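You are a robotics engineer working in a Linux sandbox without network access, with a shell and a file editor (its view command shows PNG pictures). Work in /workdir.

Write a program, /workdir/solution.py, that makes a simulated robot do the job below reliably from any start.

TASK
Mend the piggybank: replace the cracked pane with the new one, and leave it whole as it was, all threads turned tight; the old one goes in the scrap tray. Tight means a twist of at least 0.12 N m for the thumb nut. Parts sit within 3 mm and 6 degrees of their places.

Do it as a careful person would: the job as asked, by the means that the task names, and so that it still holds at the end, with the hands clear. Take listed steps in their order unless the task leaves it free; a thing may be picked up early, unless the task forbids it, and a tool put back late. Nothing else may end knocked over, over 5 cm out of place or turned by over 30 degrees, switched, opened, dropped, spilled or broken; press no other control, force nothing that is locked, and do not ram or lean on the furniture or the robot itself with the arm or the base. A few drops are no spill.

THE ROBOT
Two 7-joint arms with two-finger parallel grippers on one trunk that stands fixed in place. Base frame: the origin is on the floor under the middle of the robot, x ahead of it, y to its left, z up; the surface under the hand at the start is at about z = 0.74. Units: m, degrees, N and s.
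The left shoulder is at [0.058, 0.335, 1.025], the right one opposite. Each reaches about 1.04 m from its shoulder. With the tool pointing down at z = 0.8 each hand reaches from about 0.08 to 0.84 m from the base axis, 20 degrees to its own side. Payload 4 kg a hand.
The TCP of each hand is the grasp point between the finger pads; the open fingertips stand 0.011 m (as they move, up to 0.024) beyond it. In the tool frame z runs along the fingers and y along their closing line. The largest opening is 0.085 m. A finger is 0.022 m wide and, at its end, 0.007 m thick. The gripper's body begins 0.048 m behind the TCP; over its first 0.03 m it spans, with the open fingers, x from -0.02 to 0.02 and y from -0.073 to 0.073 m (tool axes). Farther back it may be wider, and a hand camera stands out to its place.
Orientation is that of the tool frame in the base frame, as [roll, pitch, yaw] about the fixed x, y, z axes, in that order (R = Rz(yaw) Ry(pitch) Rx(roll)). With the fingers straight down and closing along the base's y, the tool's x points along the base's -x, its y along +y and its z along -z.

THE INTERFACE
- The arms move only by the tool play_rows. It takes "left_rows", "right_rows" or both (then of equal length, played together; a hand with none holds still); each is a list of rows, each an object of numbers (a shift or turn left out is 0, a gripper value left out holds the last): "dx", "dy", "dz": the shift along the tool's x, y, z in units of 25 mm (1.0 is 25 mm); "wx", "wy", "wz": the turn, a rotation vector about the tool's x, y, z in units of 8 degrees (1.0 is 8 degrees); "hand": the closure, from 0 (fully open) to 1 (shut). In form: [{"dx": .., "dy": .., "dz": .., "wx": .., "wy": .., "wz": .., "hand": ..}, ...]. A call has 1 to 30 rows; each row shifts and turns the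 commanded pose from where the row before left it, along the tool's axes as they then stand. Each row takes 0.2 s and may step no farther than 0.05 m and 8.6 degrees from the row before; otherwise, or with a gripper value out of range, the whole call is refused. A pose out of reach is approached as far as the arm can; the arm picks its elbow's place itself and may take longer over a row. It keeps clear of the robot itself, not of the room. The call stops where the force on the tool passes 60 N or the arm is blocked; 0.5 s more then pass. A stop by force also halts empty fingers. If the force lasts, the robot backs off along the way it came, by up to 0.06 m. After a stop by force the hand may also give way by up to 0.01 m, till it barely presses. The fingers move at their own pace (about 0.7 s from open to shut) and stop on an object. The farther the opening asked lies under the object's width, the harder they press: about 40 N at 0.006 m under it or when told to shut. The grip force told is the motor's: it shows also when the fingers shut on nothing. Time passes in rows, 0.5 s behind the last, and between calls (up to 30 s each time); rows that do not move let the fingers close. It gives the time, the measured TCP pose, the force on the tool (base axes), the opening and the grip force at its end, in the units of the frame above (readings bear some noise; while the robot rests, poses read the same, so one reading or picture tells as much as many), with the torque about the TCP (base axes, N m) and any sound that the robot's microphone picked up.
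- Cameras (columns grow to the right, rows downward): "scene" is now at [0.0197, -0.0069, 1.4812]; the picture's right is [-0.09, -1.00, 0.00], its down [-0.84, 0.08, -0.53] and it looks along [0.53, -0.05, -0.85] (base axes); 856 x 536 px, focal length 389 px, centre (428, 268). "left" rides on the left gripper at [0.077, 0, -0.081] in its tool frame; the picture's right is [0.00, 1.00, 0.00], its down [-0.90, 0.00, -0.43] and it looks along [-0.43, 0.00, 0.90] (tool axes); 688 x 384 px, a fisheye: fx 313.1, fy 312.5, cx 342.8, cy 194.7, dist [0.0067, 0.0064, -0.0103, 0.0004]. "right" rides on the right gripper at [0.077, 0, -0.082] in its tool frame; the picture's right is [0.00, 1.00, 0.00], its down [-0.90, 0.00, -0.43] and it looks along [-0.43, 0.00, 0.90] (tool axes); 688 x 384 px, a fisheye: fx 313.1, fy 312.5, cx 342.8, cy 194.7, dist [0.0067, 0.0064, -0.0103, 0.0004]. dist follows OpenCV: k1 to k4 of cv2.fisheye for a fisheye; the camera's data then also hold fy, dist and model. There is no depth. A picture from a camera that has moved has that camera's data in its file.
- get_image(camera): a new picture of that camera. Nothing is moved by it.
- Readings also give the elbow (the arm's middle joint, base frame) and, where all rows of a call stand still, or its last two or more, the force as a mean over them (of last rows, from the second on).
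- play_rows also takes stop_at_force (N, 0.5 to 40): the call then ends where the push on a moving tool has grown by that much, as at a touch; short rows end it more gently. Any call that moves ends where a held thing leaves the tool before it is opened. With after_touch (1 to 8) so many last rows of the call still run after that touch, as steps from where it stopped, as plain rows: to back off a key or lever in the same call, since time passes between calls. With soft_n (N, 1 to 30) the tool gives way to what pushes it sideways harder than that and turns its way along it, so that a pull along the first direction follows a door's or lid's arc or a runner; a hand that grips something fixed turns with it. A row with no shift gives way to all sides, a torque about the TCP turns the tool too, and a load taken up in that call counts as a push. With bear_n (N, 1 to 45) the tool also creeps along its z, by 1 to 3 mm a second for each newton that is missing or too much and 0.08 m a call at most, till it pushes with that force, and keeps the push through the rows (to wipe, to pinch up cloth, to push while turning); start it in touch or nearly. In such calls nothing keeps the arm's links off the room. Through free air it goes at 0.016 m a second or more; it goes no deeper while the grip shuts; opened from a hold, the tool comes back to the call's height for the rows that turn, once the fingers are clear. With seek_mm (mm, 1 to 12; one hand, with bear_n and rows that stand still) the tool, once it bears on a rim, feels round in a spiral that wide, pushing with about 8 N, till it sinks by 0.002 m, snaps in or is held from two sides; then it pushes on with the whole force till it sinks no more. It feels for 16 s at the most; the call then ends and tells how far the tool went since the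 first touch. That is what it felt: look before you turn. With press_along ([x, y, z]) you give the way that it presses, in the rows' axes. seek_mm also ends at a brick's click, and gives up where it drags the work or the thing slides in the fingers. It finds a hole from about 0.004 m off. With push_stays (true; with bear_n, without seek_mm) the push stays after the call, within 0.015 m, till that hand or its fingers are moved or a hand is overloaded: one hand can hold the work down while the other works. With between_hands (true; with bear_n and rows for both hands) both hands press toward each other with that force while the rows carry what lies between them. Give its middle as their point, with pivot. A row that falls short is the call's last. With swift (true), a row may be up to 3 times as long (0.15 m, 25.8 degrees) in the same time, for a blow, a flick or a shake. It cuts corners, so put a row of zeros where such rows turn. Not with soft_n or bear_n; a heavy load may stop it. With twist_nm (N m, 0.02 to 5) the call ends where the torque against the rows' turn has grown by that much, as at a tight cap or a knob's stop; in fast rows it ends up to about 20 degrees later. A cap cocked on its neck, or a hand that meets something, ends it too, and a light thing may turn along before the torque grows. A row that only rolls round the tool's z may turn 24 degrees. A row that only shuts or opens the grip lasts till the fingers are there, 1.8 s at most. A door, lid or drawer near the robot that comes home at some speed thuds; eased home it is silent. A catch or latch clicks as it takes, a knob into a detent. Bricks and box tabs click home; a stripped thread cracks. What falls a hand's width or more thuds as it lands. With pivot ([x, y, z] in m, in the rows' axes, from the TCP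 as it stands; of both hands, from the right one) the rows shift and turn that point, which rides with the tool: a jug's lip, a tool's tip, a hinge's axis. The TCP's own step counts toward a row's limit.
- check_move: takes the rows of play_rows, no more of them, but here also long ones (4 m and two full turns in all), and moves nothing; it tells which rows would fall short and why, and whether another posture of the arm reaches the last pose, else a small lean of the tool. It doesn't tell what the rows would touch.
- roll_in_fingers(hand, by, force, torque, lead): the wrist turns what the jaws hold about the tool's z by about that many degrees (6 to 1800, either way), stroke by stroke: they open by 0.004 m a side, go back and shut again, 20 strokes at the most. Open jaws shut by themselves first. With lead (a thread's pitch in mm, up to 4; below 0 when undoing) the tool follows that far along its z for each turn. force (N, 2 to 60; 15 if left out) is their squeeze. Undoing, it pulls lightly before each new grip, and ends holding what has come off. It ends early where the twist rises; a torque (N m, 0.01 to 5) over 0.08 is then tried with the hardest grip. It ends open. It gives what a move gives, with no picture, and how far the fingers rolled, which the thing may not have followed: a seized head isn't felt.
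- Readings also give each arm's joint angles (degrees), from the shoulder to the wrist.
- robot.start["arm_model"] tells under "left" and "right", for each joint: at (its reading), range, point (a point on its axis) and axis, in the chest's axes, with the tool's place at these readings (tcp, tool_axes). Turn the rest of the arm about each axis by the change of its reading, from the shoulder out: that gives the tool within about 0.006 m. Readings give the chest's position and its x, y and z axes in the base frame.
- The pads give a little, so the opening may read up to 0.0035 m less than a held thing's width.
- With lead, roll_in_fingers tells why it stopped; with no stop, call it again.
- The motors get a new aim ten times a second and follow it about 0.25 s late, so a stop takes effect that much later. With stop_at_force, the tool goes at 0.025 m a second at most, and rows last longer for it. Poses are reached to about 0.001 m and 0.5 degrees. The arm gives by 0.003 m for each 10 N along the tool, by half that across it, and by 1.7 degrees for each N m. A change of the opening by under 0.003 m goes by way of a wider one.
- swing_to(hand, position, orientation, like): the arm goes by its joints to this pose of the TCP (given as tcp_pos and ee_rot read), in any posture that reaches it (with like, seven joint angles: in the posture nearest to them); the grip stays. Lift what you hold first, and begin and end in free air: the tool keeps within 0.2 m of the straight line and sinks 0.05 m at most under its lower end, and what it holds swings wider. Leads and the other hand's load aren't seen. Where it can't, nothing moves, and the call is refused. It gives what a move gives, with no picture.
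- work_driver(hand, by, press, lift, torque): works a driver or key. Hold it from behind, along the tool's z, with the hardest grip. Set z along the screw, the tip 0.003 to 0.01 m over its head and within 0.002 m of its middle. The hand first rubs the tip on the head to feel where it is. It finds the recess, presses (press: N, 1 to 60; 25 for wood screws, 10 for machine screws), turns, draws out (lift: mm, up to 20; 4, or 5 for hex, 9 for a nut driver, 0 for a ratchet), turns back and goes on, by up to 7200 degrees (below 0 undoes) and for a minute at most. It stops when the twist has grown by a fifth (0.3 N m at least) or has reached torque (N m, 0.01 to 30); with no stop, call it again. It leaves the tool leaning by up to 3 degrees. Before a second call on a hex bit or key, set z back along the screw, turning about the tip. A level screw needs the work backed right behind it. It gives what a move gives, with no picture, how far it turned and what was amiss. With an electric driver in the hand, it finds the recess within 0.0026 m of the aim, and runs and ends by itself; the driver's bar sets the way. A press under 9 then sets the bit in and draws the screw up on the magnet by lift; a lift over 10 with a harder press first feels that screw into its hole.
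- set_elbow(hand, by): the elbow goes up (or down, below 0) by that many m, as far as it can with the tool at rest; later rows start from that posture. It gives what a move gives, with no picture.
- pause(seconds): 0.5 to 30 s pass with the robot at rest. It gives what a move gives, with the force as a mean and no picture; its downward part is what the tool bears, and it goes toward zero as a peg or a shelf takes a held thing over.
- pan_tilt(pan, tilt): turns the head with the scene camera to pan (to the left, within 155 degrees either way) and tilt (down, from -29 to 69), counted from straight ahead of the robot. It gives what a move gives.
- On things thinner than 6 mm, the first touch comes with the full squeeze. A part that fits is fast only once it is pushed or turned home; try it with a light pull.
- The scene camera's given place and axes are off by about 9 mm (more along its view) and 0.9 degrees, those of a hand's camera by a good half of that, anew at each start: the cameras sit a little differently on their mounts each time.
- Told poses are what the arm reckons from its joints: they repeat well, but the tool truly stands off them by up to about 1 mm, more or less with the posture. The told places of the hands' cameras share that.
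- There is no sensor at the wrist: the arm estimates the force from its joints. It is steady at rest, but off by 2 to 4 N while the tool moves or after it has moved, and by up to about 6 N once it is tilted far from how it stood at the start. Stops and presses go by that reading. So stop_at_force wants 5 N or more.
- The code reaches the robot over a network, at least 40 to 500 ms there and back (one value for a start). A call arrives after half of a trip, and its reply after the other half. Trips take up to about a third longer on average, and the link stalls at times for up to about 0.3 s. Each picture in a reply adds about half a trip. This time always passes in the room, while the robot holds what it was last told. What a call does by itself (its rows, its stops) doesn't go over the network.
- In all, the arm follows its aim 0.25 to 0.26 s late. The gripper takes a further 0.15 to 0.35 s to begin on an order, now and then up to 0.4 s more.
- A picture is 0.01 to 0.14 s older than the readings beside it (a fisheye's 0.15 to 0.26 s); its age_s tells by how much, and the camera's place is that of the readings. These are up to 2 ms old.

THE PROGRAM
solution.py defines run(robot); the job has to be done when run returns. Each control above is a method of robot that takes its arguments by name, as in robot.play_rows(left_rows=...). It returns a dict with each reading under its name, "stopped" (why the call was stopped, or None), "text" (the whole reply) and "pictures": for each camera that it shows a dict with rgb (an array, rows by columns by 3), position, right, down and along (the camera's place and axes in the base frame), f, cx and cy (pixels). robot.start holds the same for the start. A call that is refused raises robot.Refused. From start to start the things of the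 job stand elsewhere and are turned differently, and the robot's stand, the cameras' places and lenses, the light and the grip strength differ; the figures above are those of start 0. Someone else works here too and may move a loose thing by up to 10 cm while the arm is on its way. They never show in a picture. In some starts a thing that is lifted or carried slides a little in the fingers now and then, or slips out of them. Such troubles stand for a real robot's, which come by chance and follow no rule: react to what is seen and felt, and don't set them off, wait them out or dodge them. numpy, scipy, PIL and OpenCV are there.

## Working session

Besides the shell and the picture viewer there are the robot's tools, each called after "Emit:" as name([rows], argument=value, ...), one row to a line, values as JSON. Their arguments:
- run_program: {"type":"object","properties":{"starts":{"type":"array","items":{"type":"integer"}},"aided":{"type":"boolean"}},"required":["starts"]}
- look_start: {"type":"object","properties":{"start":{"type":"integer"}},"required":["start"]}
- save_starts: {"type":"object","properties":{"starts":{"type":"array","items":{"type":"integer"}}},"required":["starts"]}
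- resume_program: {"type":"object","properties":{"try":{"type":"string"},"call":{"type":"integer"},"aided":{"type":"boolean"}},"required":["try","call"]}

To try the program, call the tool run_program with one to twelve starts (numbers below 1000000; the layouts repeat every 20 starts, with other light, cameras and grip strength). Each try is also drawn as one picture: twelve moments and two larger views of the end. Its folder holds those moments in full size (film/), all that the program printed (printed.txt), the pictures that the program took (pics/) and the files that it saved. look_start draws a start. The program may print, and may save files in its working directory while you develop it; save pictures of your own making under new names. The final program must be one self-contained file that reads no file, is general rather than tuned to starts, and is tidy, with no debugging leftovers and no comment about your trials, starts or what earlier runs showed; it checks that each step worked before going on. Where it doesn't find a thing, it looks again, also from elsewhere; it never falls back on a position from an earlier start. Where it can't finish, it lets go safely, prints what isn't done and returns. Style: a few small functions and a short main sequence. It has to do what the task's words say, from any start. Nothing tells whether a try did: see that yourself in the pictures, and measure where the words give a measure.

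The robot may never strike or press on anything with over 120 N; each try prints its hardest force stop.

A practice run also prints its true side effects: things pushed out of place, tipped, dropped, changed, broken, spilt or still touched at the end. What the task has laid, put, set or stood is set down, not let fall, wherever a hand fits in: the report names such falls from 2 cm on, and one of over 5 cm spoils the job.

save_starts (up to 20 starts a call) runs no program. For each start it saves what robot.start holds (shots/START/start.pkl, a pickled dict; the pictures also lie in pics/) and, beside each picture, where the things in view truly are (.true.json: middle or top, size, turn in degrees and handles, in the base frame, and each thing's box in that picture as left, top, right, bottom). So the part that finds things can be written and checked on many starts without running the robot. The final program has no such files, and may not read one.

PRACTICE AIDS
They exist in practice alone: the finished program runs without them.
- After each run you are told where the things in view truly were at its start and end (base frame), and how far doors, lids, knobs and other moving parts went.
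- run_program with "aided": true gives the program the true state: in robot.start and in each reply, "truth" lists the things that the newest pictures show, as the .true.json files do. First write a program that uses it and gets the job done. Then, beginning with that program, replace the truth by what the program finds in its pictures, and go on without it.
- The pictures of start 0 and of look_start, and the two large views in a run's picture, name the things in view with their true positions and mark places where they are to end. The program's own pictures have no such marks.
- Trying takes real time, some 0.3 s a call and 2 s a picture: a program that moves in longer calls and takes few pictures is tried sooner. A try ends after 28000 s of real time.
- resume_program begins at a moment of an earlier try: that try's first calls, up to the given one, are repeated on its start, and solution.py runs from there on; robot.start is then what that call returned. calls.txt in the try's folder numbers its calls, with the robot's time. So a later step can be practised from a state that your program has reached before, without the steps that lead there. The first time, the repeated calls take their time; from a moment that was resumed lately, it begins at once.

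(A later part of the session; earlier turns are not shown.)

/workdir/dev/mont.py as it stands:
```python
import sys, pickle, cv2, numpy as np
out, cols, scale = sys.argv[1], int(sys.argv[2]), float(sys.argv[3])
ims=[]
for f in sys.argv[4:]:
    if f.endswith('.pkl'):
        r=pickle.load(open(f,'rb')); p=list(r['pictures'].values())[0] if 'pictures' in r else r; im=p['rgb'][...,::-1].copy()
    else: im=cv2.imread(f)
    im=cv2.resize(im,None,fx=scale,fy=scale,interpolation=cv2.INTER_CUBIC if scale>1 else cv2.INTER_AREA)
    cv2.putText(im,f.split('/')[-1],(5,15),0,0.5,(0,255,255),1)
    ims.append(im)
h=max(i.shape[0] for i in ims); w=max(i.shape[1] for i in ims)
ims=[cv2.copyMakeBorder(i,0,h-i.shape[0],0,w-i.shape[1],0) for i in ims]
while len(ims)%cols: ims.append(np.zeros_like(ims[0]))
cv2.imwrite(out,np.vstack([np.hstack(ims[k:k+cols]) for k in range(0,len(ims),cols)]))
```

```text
L t 58.9 cmd [0.616, 0.31, 0.79] pos [0.6162, 0.3101, 0.7899] [-179.9, 0.0, -180.0] F [-0.56, -0.39, -0.98] Tz -0.07 gap 0.0851 0.0 j7 133.8 stop None
    truth leaflet [([0.865, 0.12, 0.873], -81.0, 0)]

start 18: the program ran to its end; ended at 58 s after 43 calls; force stops 0; side effects: none; picture: runs/005_start18/film.png
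truly, at the start (base frame, m): new pane middle [0.561, 0.219, 0.752], turned -104.0 degrees; thumb nut middle [0.688, -0.088, 0.796], turned -90.0 degrees; thumb nut middle [0.688, -0.012, 0.796], turned -90.0 degrees; thumb nut middle [0.612, -0.012, 0.796], turned -90.0 degrees; thumb nut middle [0.612, -0.088, 0.796], turned -90.0 degrees; cracked pane middle [0.65, -0.05, 0.797], turned -90.0 degrees; pig scrap top [0.549, -0.378, 0.744], turned -115.0 degrees; piggy bank middle [0.652, -0.035, 0.773], turned -90.0 degrees; scrap tray middle [0.549, -0.378, 0.754], turned -115.0 degrees
truly, at the end (base frame, m): new pane middle [0.561, 0.219, 0.752], turned -104.0 degrees; thumb nut middle [0.688, -0.088, 0.796], turned -90.0 degrees; thumb nut middle [0.688, -0.012, 0.796], turned -90.0 degrees; thumb nut middle [0.612, -0.012, 0.796], turned -90.0 degrees; thumb nut middle [0.612, -0.088, 0.796], turned -90.0 degrees; cracked pane middle [0.65, -0.05, 0.797], turned -90.0 degrees; pig scrap top [0.549, -0.378, 0.744], turned -115.0 degrees; piggy bank middle [0.652, -0.035, 0.773], turned -90.0 degrees; scrap tray middle [0.549, -0.378, 0.754], turned -115.0 degrees; leaflet middle [0.947, -0.056, 0.873], turned -71.0 degrees
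R t 5.8 cmd [0.65, -0.05, 0.96] pos [0.6497, -0.0511, 0.9598] [-180.0, 0.1, -179.9] F [0.68, 0.81, 0.23] Tz 0.04 gap 0.0853 0.1 j7 140.0 stop None
R t 9.2 cmd [0.65, -0.05, 0.87] pos [0.6496, -0.0509, 0.8701] [180.0, -0.1, -135.2] F [2.07, 1.04, 1.89] Tz -0.12 gap 0.0853 0.1 j7 175.2 stop None
R t 12.7 cmd [0.65, -0.05, 0.87] pos [0.65, -0.0506, 0.8702] [-179.8, 0.0, 170.0] F [1.35, 0.07, 0.18] Tz -0.07 gap 0.0853 0.1 j7 122.4 stop None
R t 16.1 cmd [0.65, -0.05, 0.87] pos [0.6499, -0.0509, 0.8701] [-179.9, 0.0, 114.8] F [2.47, 2.39, 0.0] Tz 0.04 gap 0.0853 0.0 j7 69.6 stop None
R t 19.5 cmd [0.65, -0.05, 0.87] pos [0.6501, -0.0506, 0.8703] [179.9, 0.0, 59.9] F [2.07, 0.97, 0.49] Tz 0.01 gap 0.0853 0.1 j7 17.5 stop None
roll {} -3 t 24.5 cmd [0.65, -0.05, 0.89] pos [0.6497, -0.0508, 0.8902] [180.0, 0.0, -132.0] F [3.4, 1.8, 1.0] Tz 0.0 gap 0.0853 0.1 j7 175.5 stop None
[6.3, 74.7, -88.2, 45.5, 77.7, 99.4, 175.5]
roll {} 3 t 27.6 cmd [0.65, -0.05, 0.89] pos [0.6498, -0.05, 0.8906] [-179.9, 0.0, 59.9] F [3.0, 2.5, 1.3] Tz -0.05 gap 0.0853 0.1 j7 43.2 stop None
[32.9, 55.8, 21.9, 47.2, -18.4, 79.6, 43.2]
refused row 1 steps farther than a row can; nothing moved
refused row 1 steps farther than a row can; nothing moved
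L t 34.2 cmd [0.561, 0.219, 0.92] pos [0.561, 0.2183, 0.9202] [179.9, 0.1, 180.0] F [0.61, -0.81, 0.57] Tz 0.21 gap 0.0853 0.1 j7 149.6 stop None
L t 37.2 cmd [0.561, 0.219, 0.82] pos [0.5612, 0.2187, 0.8197] [-180.0, -0.1, 145.0] F [0.47, -0.69, 0.32] Tz 0.19 gap 0.0853 0.0 j7 170.8 stop None
L t 40.7 cmd [0.561, 0.219, 0.82] pos [0.5612, 0.2184, 0.82] [179.9, -0.1, -165.2] F [-0.47, -0.76, 0.57] Tz 0.3 gap 0.0853 0.2 j7 128.9 stop None
L t 44.2 cmd [0.561, 0.219, 0.82] pos [0.5612, 0.2187, 0.8198] [179.9, -0.2, -115.2] F [0.52, -0.83, 0.18] Tz 0.26 gap 0.0853 0.1 j7 88.1 stop None
L t 47.6 cmd [0.561, 0.219, 0.82] pos [0.5612, 0.2189, 0.8197] [179.7, 0.1, -60.1] F [-0.14, -1.16, 0.98] Tz 0.16 gap 0.0853 0.0 j7 43.3 stop None
L t 52.7 cmd [0.561, 0.219, 0.79] pos [0.561, 0.2188, 0.7897] [-179.9, 0.1, 179.8] F [0.15, -0.42, 0.96] Tz 0.19 gap 0.0853 0.0 j7 139.5 stop None
    truth leaflet [([0.947, -0.056, 0.873], -71.0, 0)]

start 19: the program ran to its end; ended at 48 s after 43 calls; force stops 0; side effects: none; picture: runs/005_start19/film.png
truly, at the start (base frame, m): new pane middle [0.565, 0.176, 0.752], turned -69.0 degrees; thumb nut middle [0.588, -0.088, 0.796], turned -90.0 degrees; thumb nut middle [0.588, -0.012, 0.796], turned -90.0 degrees; thumb nut middle [0.512, -0.012, 0.796], turned -90.0 degrees; thumb nut middle [0.512, -0.088, 0.796], turned -90.0 degrees; cracked pane middle [0.55, -0.05, 0.797], turned -90.0 degrees; pig scrap top [0.481, -0.354, 0.744], turned -116.0 degrees; scrap tray middle [0.481, -0.354, 0.754], turned -116.0 degrees; piggy bank middle [0.552, -0.035, 0.773], turned -90.0 degrees
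truly, at the end (base frame, m): new pane middle [0.576, 0.271, 0.752], turned -70.0 degrees; thumb nut middle [0.588, -0.088, 0.796], turned -90.0 degrees; thumb nut middle [0.588, -0.012, 0.796], turned -90.0 degrees; thumb nut middle [0.512, -0.012, 0.796], turned -90.0 degrees; thumb nut middle [0.512, -0.088, 0.796], turned -90.0 degrees; cracked pane middle [0.55, -0.05, 0.797], turned -90.0 degrees; pig scrap top [0.481, -0.354, 0.744], turned -116.0 degrees; piggy bank middle [0.552, -0.035, 0.773], turned -90.0 degrees; scrap tray middle [0.481, -0.354, 0.754], turned -116.0 degrees; leaflet middle [0.885, -0.078, 0.873], turned -93.0 degrees
R t 5.0 cmd [0.55, -0.05, 0.96] pos [0.5496, -0.0505, 0.9603] [-180.0, 0.1, -180.0] F [2.43, 0.33, -0.41] Tz -0.05 gap 0.0852 0.1 j7 125.0 stop None
R t 7.6 cmd [0.55, -0.05, 0.87] pos [0.5493, -0.0502, 0.8701] [179.9, -0.2, -135.1] F [-0.11, -0.51, 1.02] Tz -0.09 gap 0.0852 0.0 j7 161.6 stop None
R t 10.5 cmd [0.55, -0.05, 0.87] pos [0.5494, -0.0505, 0.8696] [-179.9, -0.2, 170.1] F [1.74, 0.94, -0.35] Tz -0.03 gap 0.0852 0.1 j7 112.0 stop None
R t 13.4 cmd [0.55, -0.05, 0.87] pos [0.5496, -0.0505, 0.8704] [-179.7, -0.1, 115.1] F [-0.42, -0.54, -1.01] Tz 0.03 gap 0.0852 0.1 j7 63.8 stop None
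R t 16.3 cmd [0.55, -0.05, 0.87] pos [0.5496, -0.0502, 0.8705] [-179.8, 0.2, 60.1] F [1.0, 0.03, -1.62] Tz 0.0 gap 0.0852 0.0 j7 15.4 stop None
roll {} -3 t 20.4 cmd [0.55, -0.05, 0.89] pos [0.5497, -0.0505, 0.8905] [179.7, 0.0, -132.1] F [1.4, 0.1, -1.3] Tz -0.01 gap 0.0852 0.1 j7 156.3 stop None
[-1.1, 70.7, -88.4, 72.3, 70.8, 94.2, 156.3]
roll {} 3 t 23.1 cmd [0.55, -0.05, 0.89] pos [0.5501, -0.0509, 0.8908] [-180.0, -0.3, 59.8] F [1.9, 0.0, 1.3] Tz 0.04 gap 0.0852 0.0 j7 45.0 stop None
[44.2, 43.4, 27.7, 75.1, -20.6, 66.1, 45.0]
refused row 1 steps farther than a row can; nothing moved
refused row 1 steps farther than a row can; nothing moved
L t 29.0 cmd [0.565, 0.176, 0.92] pos [0.5646, 0.1759, 0.9194] [180.0, 0.0, 180.0] F [-0.68, 0.35, -0.46] Tz -0.01 gap 0.0852 0.0 j7 147.6 stop None
L t 31.5 cmd [0.565, 0.176, 0.82] pos [0.5649, 0.1755, 0.8197] [-180.0, -0.1, 145.2] F [-0.83, 1.1, -1.83] Tz 0.04 gap 0.0852 0.0 j7 170.4 stop None
L t 34.4 cmd [0.565, 0.176, 0.82] pos [0.565, 0.1759, 0.8195] [179.9, 0.1, -164.8] F [0.11, -0.63, -0.81] Tz 0.11 gap 0.0852 0.0 j7 128.3 stop None
L t 37.3 cmd [0.565, 0.176, 0.82] pos [0.5653, 0.1759, 0.8197] [-179.9, 0.0, -115.1] F [-0.3, -0.2, -1.52] Tz 0.05 gap 0.0852 0.0 j7 87.2 stop None
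L t 40.2 cmd [0.565, 0.176, 0.82] pos [0.5651, 0.176, 0.82] [179.8, -0.1, -60.2] F [0.49, -1.1, -1.51] Tz 0.16 gap 0.0852 0.1 j7 43.5 stop None
L t 44.7 cmd [0.565, 0.176, 0.79] pos [0.565, 0.1759, 0.7895] [-180.0, 0.2, -179.9] F [-0.78, -0.3, -0.9] Tz 0.02 gap 0.0852 0.0 j7 139.4 stop None
    truth leaflet [([0.885, -0.078, 0.873], -93.0, 0)]
```

```bash
cd /workdir; for d in $(ls -d runs/005*); do ls -l --time-style=full-iso $d/solution.py $d/printed.txt | cut -c40-; done; cat runs/005_start2/printed.txt
```

```text
3 19:13:04.614626593 +0000 runs/005_start1/printed.txt
3 19:11:40.517487262 +0000 runs/005_start1/solution.py
3 19:13:02.086836565 +0000 runs/005_start12/printed.txt
3 19:11:37.184410398 +0000 runs/005_start12/solution.py
3 19:12:23.949875957 +0000 runs/005_start13/printed.txt
3 19:10:56.879069039 +0000 runs/005_start13/solution.py
3 19:13:42.133165868 +0000 runs/005_start15/printed.txt
3 19:12:26.050641850 +0000 runs/005_start15/solution.py
3 19:12:25.497144274 +0000 runs/005_start18/printed.txt
3 19:10:56.704872755 +0000 runs/005_start18/solution.py
3 19:12:58.071097736 +0000 runs/005_start19/printed.txt
3 19:11:38.210693232 +0000 runs/005_start19/solution.py
3 19:13:31.450380987 +0000 runs/005_start2/printed.txt
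3 19:12:24.936200233 +0000 runs/005_start2/solution.py
3 19:12:17.897465048 +0000 runs/005_start3/printed.txt
3 19:10:55.584481063 +0000 runs/005_start3/solution.py
3 19:12:58.221572510 +0000 runs/005_start4/printed.txt
3 19:11:33.788108859 +0000 runs/005_start4/solution.py
3 19:13:35.668162264 +0000 runs/005_start5/printed.txt
3 19:12:27.624362405 +0000 runs/005_start5/solution.py
3 19:12:15.526549422 +0000 runs/005_start7/printed.txt
3 19:10:53.032534798 +0000 runs/005_start7/solution.py
3 19:13:43.093552485 +0000 runs/005_start9/printed.txt
3 19:12:29.843325613 +0000 runs/005_start9/solution.py
R t 5.4 cmd [0.55, 0.0, 0.96] pos [0.5502, -0.0005, 0.9607] [180.0, 0.0, 180.0] F [-0.58, -0.17, -0.43] Tz 0.08 gap 0.0851 0.0 j7 130.6 stop None
R t 8.2 cmd [0.55, 0.0, 0.87] pos [0.5502, -0.0006, 0.871] [180.0, -0.2, -135.1] F [-0.67, -0.01, 0.77] Tz 0.11 gap 0.0851 0.0 j7 168.1 stop None
R t 11.9 cmd [0.55, 0.0, 0.87] pos [0.5496, 0.0002, 0.8698] [-179.8, -0.2, 170.3] F [-0.18, -1.19, 0.48] Tz 0.02 gap 0.0851 0.1 j7 119.3 stop None
R t 14.9 cmd [0.55, 0.0, 0.87] pos [0.5501, -0.0003, 0.8699] [-179.7, 0.0, 115.2] F [-0.98, -0.6, -0.17] Tz 0.1 gap 0.0851 0.1 j7 70.9 stop None
R t 17.9 cmd [0.55, 0.0, 0.87] pos [0.5496, -0.0002, 0.8702] [-179.8, 0.1, 59.9] F [-1.04, 0.76, -0.42] Tz 0.15 gap 0.0851 0.0 j7 22.6 stop None
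roll {} -3 t 22.0 cmd [0.55, 0.0, 0.89] pos [0.5504, -0.0006, 0.8897] [179.8, -0.2, -131.8] F [-1.2, 0.7, 0.4] Tz 0.1 gap 0.0851 0.1 j7 157.1 stop None
[6.3, 70.3, -84.7, 65.0, 69.7, 93.8, 157.1]
roll {} 3 t 24.7 cmd [0.55, 0.0, 0.89] pos [0.5499, -0.0001, 0.8903] [-180.0, -0.3, 59.7] F [-1.4, 0.0, 0.5] Tz 0.06 gap 0.0851 0.0 j7 41.6 stop None
[48.8, 47.4, 31.1, 68.2, -24.0, 70.3, 41.6]
refused row 1 steps farther than a row can; nothing moved
refused row 1 steps farther than a row can; nothing moved
L t 30.4 cmd [0.524, 0.25, 0.92] pos [0.5243, 0.2495, 0.9202] [-180.0, 0.0, -179.9] F [0.83, -0.06, 2.62] Tz 0.05 gap 0.0851 0.0 j7 158.9 stop None
L t 33.0 cmd [0.524, 0.25, 0.82] pos [0.524, 0.2491, 0.8201] [-179.7, 0.1, 145.1] F [1.25, 0.01, 1.45] Tz 0.01 gap 0.0851 0.0 j7 174.8 stop None
L t 36.0 cmd [0.524, 0.25, 0.82] pos [0.5243, 0.2496, 0.8199] [179.8, -0.1, -165.2] F [1.27, 0.29, 0.48] Tz 0.01 gap 0.0851 0.1 j7 131.4 stop None
L t 39.0 cmd [0.524, 0.25, 0.82] pos [0.5245, 0.2491, 0.8199] [179.8, 0.0, -115.0] F [2.57, 0.07, 1.31] Tz 0.0 gap 0.0851 0.2 j7 91.1 stop None
L t 42.0 cmd [0.524, 0.25, 0.82] pos [0.5244, 0.2496, 0.8199] [179.8, -0.1, -59.9] F [1.61, -0.47, 1.65] Tz -0.01 gap 0.0851 0.0 j7 47.7 stop None
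L t 46.5 cmd [0.524, 0.25, 0.79] pos [0.5241, 0.2493, 0.79] [180.0, 0.1, 180.0] F [1.35, -0.1, 0.85] Tz 0.06 gap 0.0851 0.0 j7 140.3 stop None
    truth leaflet [([0.794, 0.047, 0.873], -78.0, 0)]
```

```bash
cd /workdir && python3 -c "
import pickle
for i in range(20):
    s=pickle.load(open(f'shots/{i}/start.pkl','rb'))
    p=s['pictures']
    print(i,[round(a) for a in s['left_joint angles']],[round(a) for a in s['right_joint angles']],s['left_ee_rot'],p['scene']['f'],p['left']['f'],p['right']['f'],p['left']['cx'],p['right']['cx'], p['left']['rgb'].shape)
"; python3 dev/mont.py view/m.png 3 0.9 runs/005_start{1,3,5,7,13,15}/R2.pkl runs/005_start{1,3,5,7,13,15}/L2.pkl
```

```text
0 [-19, 30, -54, 85, 25, 77, 143] [-29, 38, -70, 80, 36, 86, 141] [179.8, 0.2, 179.9] 389.0 313.1 313.1 342.8 342.8 (384, 688, 3)
1 [-9, 33, -49, 78, 25, 80, 140] [-16, 30, -52, 82, 24, 80, 144] [-179.9, 0.0, -179.8] 330.5 313.1 313.1 342.8 342.8 (384, 688, 3)
2 [-7, 18, -24, 85, 8, 79, 163] [-7, 18, -44, 84, 13, 82, 143] [179.9, 0.0, -179.9] 396.9 313.1 313.1 342.8 342.8 (384, 688, 3)
3 [-23, 36, -69, 81, 34, 85, 136] [-20, 29, -54, 83, 23, 80, 145] [180.0, 0.0, -180.0] 390.2 313.1 313.1 342.8 342.8 (384, 688, 3)
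4 [25, 26, 41, 84, -17, 77, -163] [13, 20, -25, 76, 8, 86, 143] [180.0, -0.1, -180.0] 386.7 313.1 313.1 342.8 342.8 (384, 688, 3)
5 [14, 21, -23, 77, 8, 84, 143] [117, -36, 77, 92, 36, 96, 141] [-180.0, -0.1, 180.0] 391.5 313.1 313.1 342.8 342.8 (384, 688, 3)
6 [-5, 29, -39, 78, 18, 79, 147] [-26, 33, -67, 81, 30, 86, 140] [180.0, 0.0, -180.0] 391.8 313.1 313.1 342.8 342.8 (384, 688, 3)
7 [-15, 31, -52, 80, 24, 81, 143] [-16, 32, -54, 83, 26, 78, 141] [180.0, 0.0, 180.0] 322.5 313.1 313.1 342.8 342.8 (384, 688, 3)
8 [-42, 36, -102, 89, 35, 97, 123] [14, 20, -24, 73, 8, 89, 144] [-180.0, 0.0, -180.0] 405.5 313.1 313.1 342.8 342.8 (384, 688, 3)
9 [-3, 21, -24, 82, 9, 79, 159] [-12, 17, -47, 83, 12, 86, 145] [-180.0, 0.0, 180.0] 360.8 313.1 313.1 342.8 342.8 (384, 688, 3)
10 [12, 20, -26, 80, 9, 82, 143] [-39, 38, -82, 90, 38, 85, 135] [-180.0, 0.0, -180.0] 349.8 313.1 313.1 342.8 342.8 (384, 688, 3)
11 [-9, 26, -36, 84, 15, 76, 152] [-21, 34, -60, 86, 30, 77, 139] [180.0, 0.0, -179.9] 409.1 313.1 313.1 342.8 342.8 (384, 688, 3)
12 [-34, 28, -63, 78, 25, 88, 153] [0, 20, -39, 84, 13, 80, 141] [-180.0, 0.1, -179.9] 358.1 313.1 313.1 342.8 342.8 (384, 688, 3)
13 [-1, 13, -30, 86, 6, 83, 152] [-30, 30, -68, 80, 27, 88, 144] [-180.0, 0.0, -179.9] 349.4 313.1 313.1 342.8 342.8 (384, 688, 3)
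14 [-4, 17, -38, 86, 11, 80, 145] [-16, 31, -55, 78, 25, 84, 142] [180.0, 0.1, 180.0] 387.4 313.1 313.1 342.8 342.8 (384, 688, 3)
15 [138, -44, 83, 89, 44, 96, 128] [-15, 30, -51, 81, 23, 79, 144] [-180.0, 0.1, 180.0] 439.3 313.1 313.1 342.8 342.8 (384, 688, 3)
16 [-8, 17, -23, 83, 7, 82, 165] [-21, 31, -59, 81, 27, 83, 142] [180.0, 0.0, 180.0] 435.8 313.1 313.1 342.8 342.8 (384, 688, 3)
17 [-37, 27, -85, 89, 27, 89, 132] [-13, 30, -50, 79, 23, 81, 144] [-180.0, 0.0, -179.9] 373.9 313.1 313.1 342.8 342.8 (384, 688, 3)
18 [4, 34, -36, 73, 20, 79, 142] [-41, 17, -75, 89, 17, 86, 145] [179.9, 0.1, 180.0] 429.2 313.1 313.1 342.8 342.8 (384, 688, 3)
19 [-5, 15, -36, 86, 9, 81, 148] [-32, 33, -69, 88, 31, 80, 140] [180.0, 0.0, 180.0] 320.5 313.1 313.1 342.8 342.8 (384, 688, 3)
```

View /workdir/view/m.png

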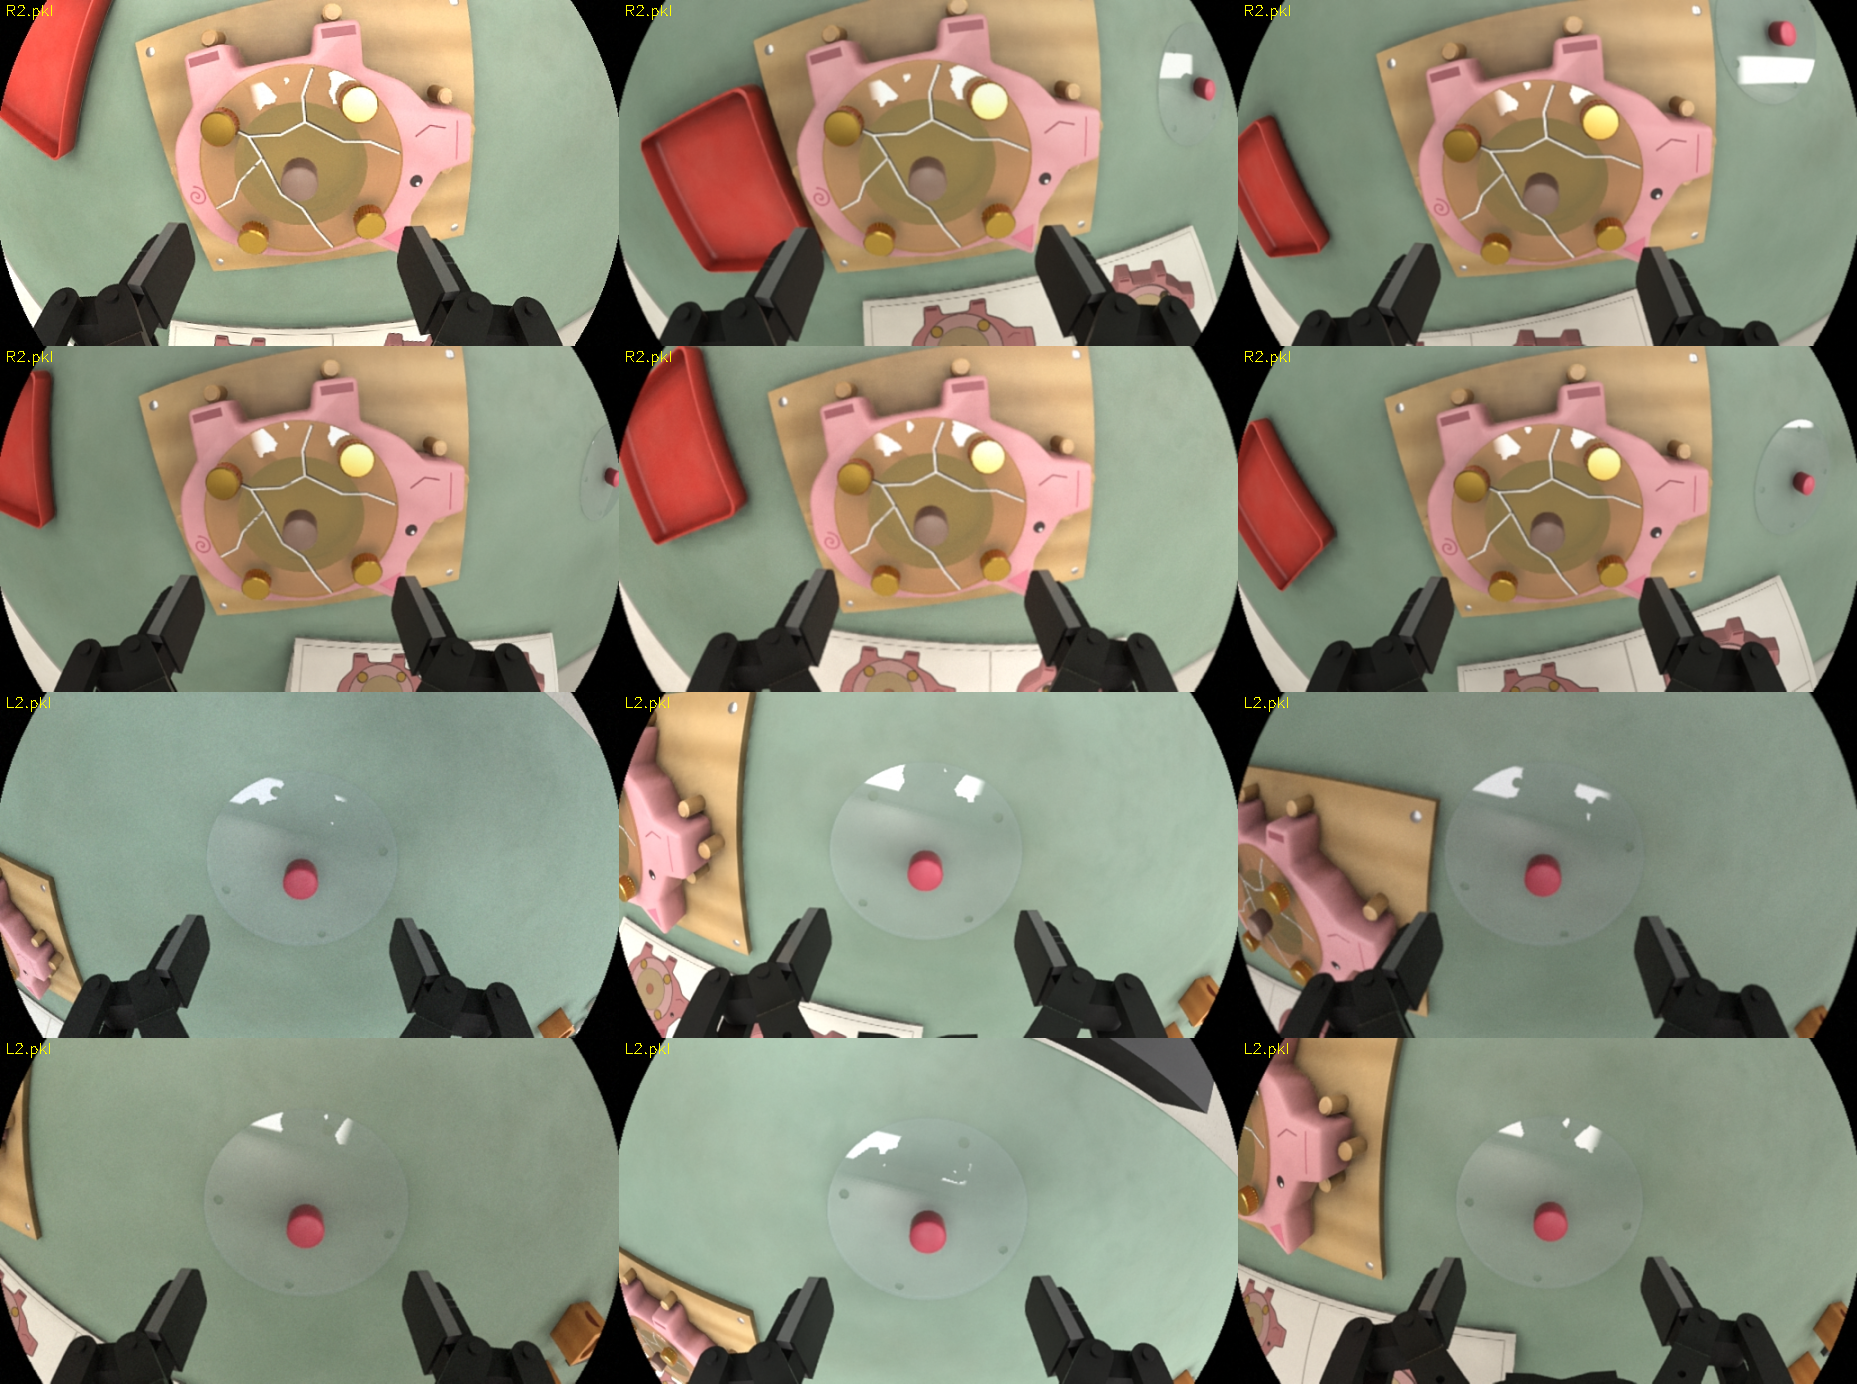

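```bash
cd /workdir && cat > dev/t1.py <<'EOF'
import pickle, cv2, numpy as np
rows=[]
for s,f in ((1,'R2'),(7,'R3'),(9,'R4'),(18,'R1')):
    im=pickle.load(open(f'runs/005_start{s}/{f}.pkl','rb'))['pictures']['right']['rgb'][40:320,170:520].astype(np.float32)
    im=cv2.GaussianBlur(im,(0,0),0.7)
    R,G,B=im[...,0]+4,im[...,1]+4,im[...,2]+4
    f1=np.log(G/B); f2=np.log(R/B); f3=(G-B)/(G+B+40)*2; 
    g=lambda a,lo,hi: cv2.applyColorMap(np.clip((a-lo)/(hi-lo)*255,0,255).astype(np.uint8),cv2.COLORMAP_TURBO)
    rows.append(np.hstack([im[...,::-1].astype(np.uint8),g(f1,-0.2,1.4),g(f2,0,2)]))
cv2.imwrite('view/m.png',cv2.resize(np.vstack(rows),None,fx=1.4,fy=1.4))
EOF
python3 dev/t1.py
```

```text
(no output)
```

View /workdir/view/m.png

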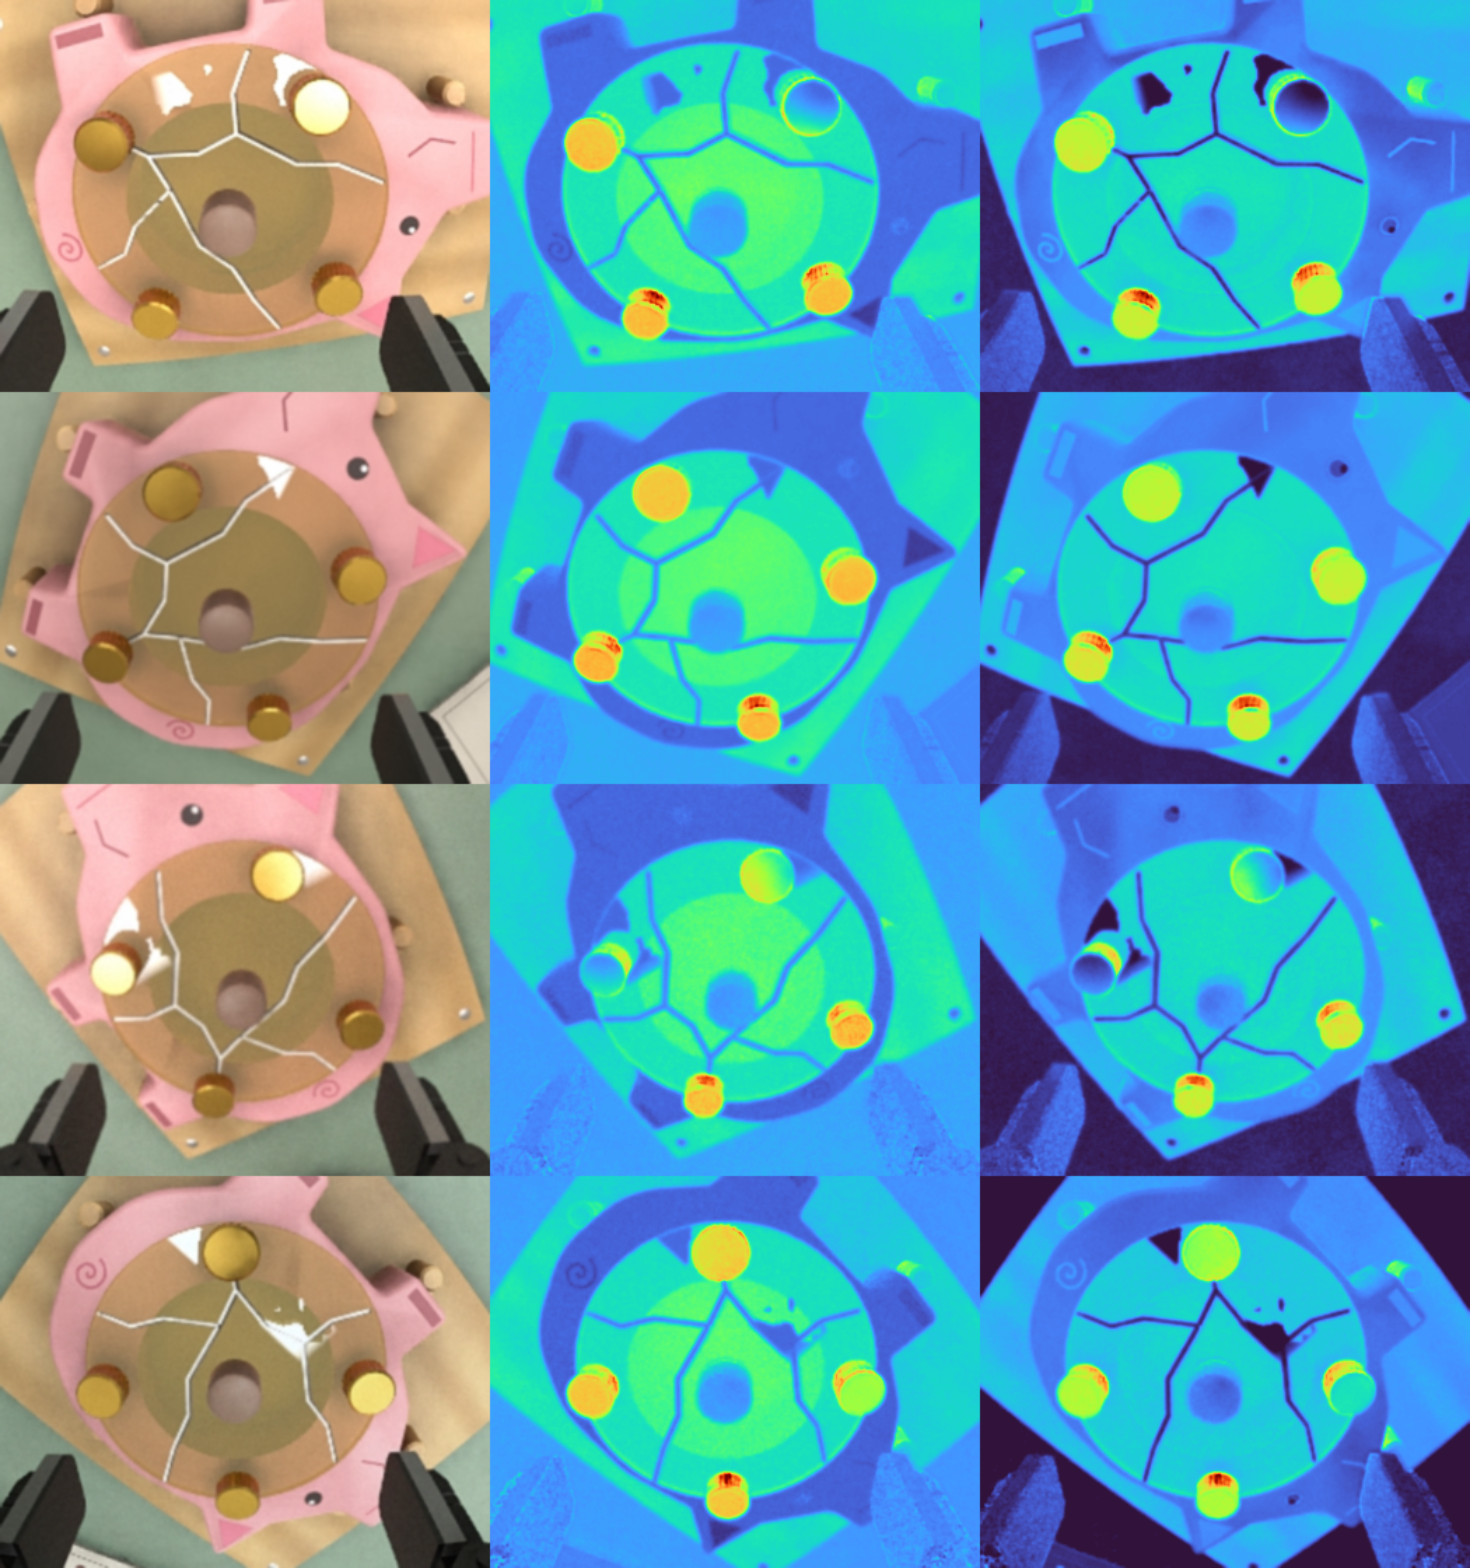

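```bash
cd /workdir && cat > dev/vis.py <<'EOF'
import cv2, numpy as np
from scipy.optimize import least_squares
from scipy.spatial.transform import Rotation

class View:
    def __init__(self, pic, mount=np.zeros(6)):
        self.pic = pic
        told = np.column_stack([pic['right'], pic['down'], pic['along']])
        self.eye = np.asarray(pic['position']) + told @ mount[:3]
        self.axes = told @ Rotation.from_rotvec(mount[3:]).as_matrix()

    def pixels(self, points):
        pic = self.pic
        x, y, z = np.moveaxis((points - self.eye) @ self.axes, -1, 0)
        if 'dist' in pic:
            r = np.hypot(x, y) + 1e-9
            t = np.arctan2(r, z)
            scale = t * np.polyval([*pic['dist'][::-1], 1], t * t) / r
        else:
            scale = 1 / np.maximum(z, 1e-3)
        return pic['cx'] + pic['f'] * x * scale, pic['cy'] + pic.get('fy', pic['f']) * y * scale

    def plan(self, centre, half, res):
        n = int(round(half / res))
        s = np.arange(-n, n + 1) * res
        grid = np.stack(np.meshgrid(s, s, [0.0], indexing='ij'), -1)[:, :, 0] + centre
        u, v = self.pixels(grid)
        return cv2.remap(self.pic['rgb'].astype(np.float32), u.astype(np.float32), v.astype(np.float32), cv2.INTER_LINEAR)

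def brass(rgb):
    return np.log((rgb[..., 0] + 6) / (rgb[..., 2] + 6))
def red(rgb):
    return np.log((rgb[..., 0] + 6) / (rgb[..., 1] + 6))

def kernel(view, c, r, h, res, band=0.0008):
    ends = []
    for dz in (-h / 2, h / 2):
        k = (view.eye[2] - c[2]) / (view.eye[2] - c[2] - dz)
        ends.append(((c - view.eye)[:2] * (k - 1), r * k))
    (a, ra), (b, rb) = ends
    n = int((max(np.abs(a).max() + ra, np.abs(b).max() + rb) + 3 * band) / res) + 1
    s = np.arange(-n, n + 1) * res
    p = np.stack(np.meshgrid(s, s, indexing='ij'), -1)
    t = np.clip((p - a) @ (b - a) / ((b - a) @ (b - a) + 1e-12), 0, 1)
    d = (np.linalg.norm(p - a - t[..., None] * (b - a), axis=-1) - ra - t * (rb - ra)) / band
    k = -d * np.exp(-d * d / 2)
    return (np.where(k > 0, k / k[k > 0].sum(), -k / k[k < 0].sum())).astype(np.float32)

def response(view, c, r, h, feat, half, res=0.0003, band=0.0008):
    k = kernel(view, c, r, h, res, band)
    n = int(round(half / res))
    img = feat(view.plan(c, (n + len(k) // 2) * res, res))
    return cv2.matchTemplate(img, k, cv2.TM_CCORR)

def peak(m, res):
    i, j = np.unravel_index(m.argmax(), m.shape)
    if min(i, j) == 0 or max(i, j) == len(m) - 1:
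        return np.zeros(3), 0.0
    sub = lambda a, b, c: 0.5 * (a - c) / (a - 2 * b + c - 1e-12)
    return np.array([i + sub(*m[i - 1:i + 2, j]) - len(m) // 2, j + sub(*m[i, j - 1:j + 2]) - len(m) // 2, 0]) * res, float(m[i, j])

def find(view, c, r, h, feat, half, res=0.0003, band=0.0008):
    d, s = peak(response(view, c, r, h, feat, half, res, band), res)
    return c + d, s

def ring(c, ang, R=0.054):
    a = ang + np.arange(4) * np.pi / 2
    return c + R * np.column_stack([np.cos(a), np.sin(a), 0 * a])
EOF
cat > dev/t2.py <<'EOF'
import sys, pickle, glob
sys.path.insert(0,'dev')
from vis import *
np.set_printoptions(precision=2, suppress=True, linewidth=200)
RN=float(sys.argv[1]); HN=float(sys.argv[2]); ZN=float(sys.argv[3]); RR=float(sys.argv[4])
out={}
for d in sorted(glob.glob('runs/005_*')):
    rs=[pickle.load(open(f'{d}/R{i}.pkl','rb')) for i in range(5)]
    c=np.array([t for t in rs[0]['truth'] if t['name']=='cracked pane'][0]['centre']); c[2]=ZN
    pics=[r['pictures']['right'] for r in rs]
    x=np.zeros(10); 
    for it,half in enumerate((0.016,0.003,0.002)):
        obs=[]
        for p in pics:
            v=View(p,x[:6])
            for k,q in enumerate(ring(c+[x[6],x[7],0],np.pi/4+x[8],RR)):
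                f,s=find(v,q,RN,HN,brass,half)
                if s>0.3: 
                    u=(f-v.eye)@v.axes
                    obs.append((p,k,u/np.linalg.norm(u),s))
        def res(x):
            P=ring(c+[x[6],x[7],0],np.pi/4+x[8],RR); e=[]
            for p,k,u,s in obs:
                v=View(p,x[:6]); w=v.axes@u
                e.append((v.eye+w*(P[k,2]-v.eye[2])/w[2]-P[k])[:2]*1000)
            return np.r_[np.ravel(e), x[:3]/0.005*0.3, x[3:6]/0.01*0.3, x[9]]
        r=least_squares(res,x,loss='soft_l1',f_scale=0.4,x_scale=0.001); x=r.x
    out[d]=x[:6]
    e=r.fun[:-7]
    print(d[-7:],len(obs),'score %.2f'%np.median([o[3] for o in obs]),'mount mm',x[:3]*1000,'deg',np.degrees(x[3:6]),'pig',x[6:8]*1000,'%.2f'%np.degrees(x[8]),'rms %.2f max %.2f'%(e.std(),abs(e).max()))
pickle.dump(out,open('dev/mounts_R.pkl','wb'))
EOF
python3 dev/t2.py 0.0098 0.0135 0.7965 0.054; for a in "0.0095 0.013 0.7965 0.054" "0.01 0.015 0.7965 0.054" "0.01 0.012 0.7965 0.054" "0.01 0.0135 0.7965 0.0535" "0.01 0.0135 0.7965 0.0545"; do echo $a; python3 dev/t2.py $a | awk '{s+=$4; r+=$(NF-2)} END {print s/NR, r/NR}'; done
```

```text
_start1 17 score 0.43 mount mm [ 5.46  2.64 11.7 ] deg [ 0.66  0.15 -0.03] pig [-0.04  0.59] -0.47 rms 0.23 max 0.68
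start12 13 score 0.36 mount mm [1.25 2.89 4.66] deg [ 1.4  -0.17 -0.11] pig [-1.12  2.03] -0.18 rms 0.13 max 0.28
start13 13 score 0.35 mount mm [-1.82  3.02  0.17] deg [ 1.   -0.07 -0.02] pig [0.95 0.18] -0.35 rms 0.13 max 0.34
start15 18 score 0.37 mount mm [-0.35 -3.59  1.69] deg [0.11 0.1  0.06] pig [-0.44  0.82] -0.10 rms 0.26 max 0.65
start18 16 score 0.41 mount mm [3.43 3.29 3.21] deg [-0.36  0.08 -0.04] pig [-0.52 -0.71] 0.65 rms 0.25 max 0.81
start19 16 score 0.37 mount mm [ 5.19 -2.19  0.77] deg [ 0.02 -0.16 -0.17] pig [-0.73  1.08] 0.80 rms 0.27 max 0.70
_start2 13 score 0.37 mount mm [ 2.84 -0.35  9.69] deg [1.35 0.37 0.11] pig [-0.63 -0.59] 0.13 rms 0.21 max 0.72
_start3 16 score 0.37 mount mm [-1.31  0.68 18.12] deg [-0.23  0.51  0.23] pig [0.96 0.36] 0.28 rms 0.27 max 0.75
_start4 15 score 0.39 mount mm [3.95 3.47 6.66] deg [-0.07 -0.05 -0.08] pig [ 0.35 -0.63] 0.11 rms 0.26 max 0.71
_start5 18 score 0.38 mount mm [ 4.87 -6.59  9.86] deg [ 0.55 -0.55 -0.3 ] pig [-0.31 -0.58] -0.04 rms 0.24 max 0.75
_start7 17 score 0.38 mount mm [ 4.42 -2.51  2.7 ] deg [-0.03  0.42  0.13] pig [-0.2  -0.68] -0.16 rms 0.26 max 1.03
_start9 1 score 0.33 mount mm [-0. -0. -0.] deg [ 0. -0. -0.] pig [0.92 0.58] 0.00 rms 0.00 max 0.00
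0.0095 0.013 0.7965 0.054
0.436667 0.169167
0.01 0.015 0.7965 0.054
0.331818 0.324545
0.01 0.012 0.7965 0.054
0.393333 0.1575
0.01 0.0135 0.7965 0.0535
0.339091 0.277273
0.01 0.0135 0.7965 0.0545
0.361818 0.24
numpy/_core/fromnumeric.py:3860: RuntimeWarning: Mean of empty slice.
  return _methods._mean(a, axis=axis, dtype=dtype,
numpy/_core/_methods.py:144: RuntimeWarning: invalid value encountered in scalar divide
  ret = ret.dtype.type(ret / rcount)
numpy/_core/_methods.py:222: RuntimeWarning: Degrees of freedom <= 0 for slice
  ret = _var(a, axis=axis, dtype=dtype, out=out, ddof=ddof,
numpy/_core/_methods.py:180: RuntimeWarning: invalid value encountered in divide
  arrmean = um.true_divide(arrmean, div, out=arrmean,
numpy/_core/_methods.py:214: RuntimeWarning: invalid value encountered in scalar divide
  ret = ret.dtype.type(ret / rcount)
Traceback (most recent call last):
  File "/workdir/dev/t2.py", line 30, in <module>
    print(d[-7:],len(obs),'score %.2f'%np.median([o[3] for o in obs]),'mount mm',x[:3]*1000,'deg',np.degrees(x[3:6]),'pig',x[6:8]*1000,'%.2f'%np.degrees(x[8]),'rms %.2f max %.2f'%(e.std(),abs(e).max()))
                                                                                                                                                                                            ~~~~~~~~~~^^
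ValueError: zero-size array to reduction operation maximum which has no identity
numpy/_core/fromnumeric.py:3860: RuntimeWarning: Mean of empty slice.
  return _methods._mean(a, axis=axis, dtype=dtype,
numpy/_core/_methods.py:144: RuntimeWarning: invalid value encountered in scalar divide
  ret = ret.dtype.type(ret / rcount)
numpy/_core/_methods.py:222: RuntimeWarning: Degrees of freedom <= 0 for slice
  ret = _var(a, axis=axis, dtype=dtype, out=out, ddof=ddof,
numpy/_core/_methods.py:180: RuntimeWarning: invalid value encountered in divide
  arrmean = um.true_divide(arrmean, div, out=arrmean,
numpy/_core/_methods.py:214: RuntimeWarning: invalid value encountered in scalar divide
  ret = ret.dtype.type(ret / rcount)
Traceback (most recent call last):
  File "/workdir/dev/t2.py", line 30, in <module>
    print(d[-7:],len(obs),'score %.2f'%np.median([o[3] for o in obs]),'mount mm',x[:3]*1000,'deg',np.degrees(x[3:6]),'pig',x[6:8]*1000,'%.2f'%np.degrees(x[8]),'rms %.2f max %.2f'%(e.std(),abs(e).max()))
                                                                                                                                                                                            ~~~~~~~~~~^^
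ValueError: zero-size array to reduction operation maximum which has no identity
numpy/_core/fromnumeric.py:3860: RuntimeWarning: Mean of empty slice.
  return _methods._mean(a, axis=axis, dtype=dtype,
numpy/_core/_methods.py:144: RuntimeWarning: invalid value encountered in scalar divide
  ret = ret.dtype.type(ret / rcount)
numpy/_core/_methods.py:222: RuntimeWarning: Degrees of freedom <= 0 for slice
  ret = _var(a, axis=axis, dtype=dtype, out=out, ddof=ddof,
numpy/_core/_methods.py:180: RuntimeWarning: invalid value encountered in divide
  arrmean = um.true_divide(arrmean, div, out=arrmean,
numpy/_core/_methods.py:214: RuntimeWarning: invalid value encountered in scalar divide
  ret = ret.dtype.type(ret / rcount)
Traceback (most recent call last):
  File "/workdir/dev/t2.py", line 30, in <module>
    print(d[-7:],len(obs),'score %.2f'%np.median([o[3] for o in obs]),'mount mm',x[:3]*1000,'deg',np.degrees(x[3:6]),'pig',x[6:8]*1000,'%.2f'%np.degrees(x[8]),'rms %.2f max %.2f'%(e.std(),abs(e).max()))
                                                                                                                                                                                            ~~~~~~~~~~^^
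ValueError: zero-size array to reduction operation maximum which has no identity
```

```bash
cd /workdir && cat > dev/t3.py <<'EOF'
import pickle, cv2, numpy as np
def crop(f,side,x,y,w=45):
    im=pickle.load(open(f,'rb'))['pictures'][side]['rgb'][y-w:y+w,x-w:x+w,::-1]
    return cv2.resize(im,(450,450),interpolation=cv2.INTER_CUBIC)
a=[crop('runs/004_start0/stud2.pkl','right',467,265),crop('runs/004_start0/stud2.pkl','right',338,275),crop('runs/004_start0/lifted.pkl','right',333,255),crop('runs/004_start0/stud.pkl','right',405,182)]
b=[crop('runs/004_start0/stud.pkl','right',555,185),crop('runs/004_start0/stud.pkl','right',475,255),crop('runs/005_start3/L5.pkl','left',342,225),crop('runs/004_start0/stud2.pkl','right',610,228)]
cv2.imwrite('view/m.png',np.vstack([np.hstack(a),np.hstack(b)]))
EOF
python3 dev/t3.py
```

```text
(no output)
```

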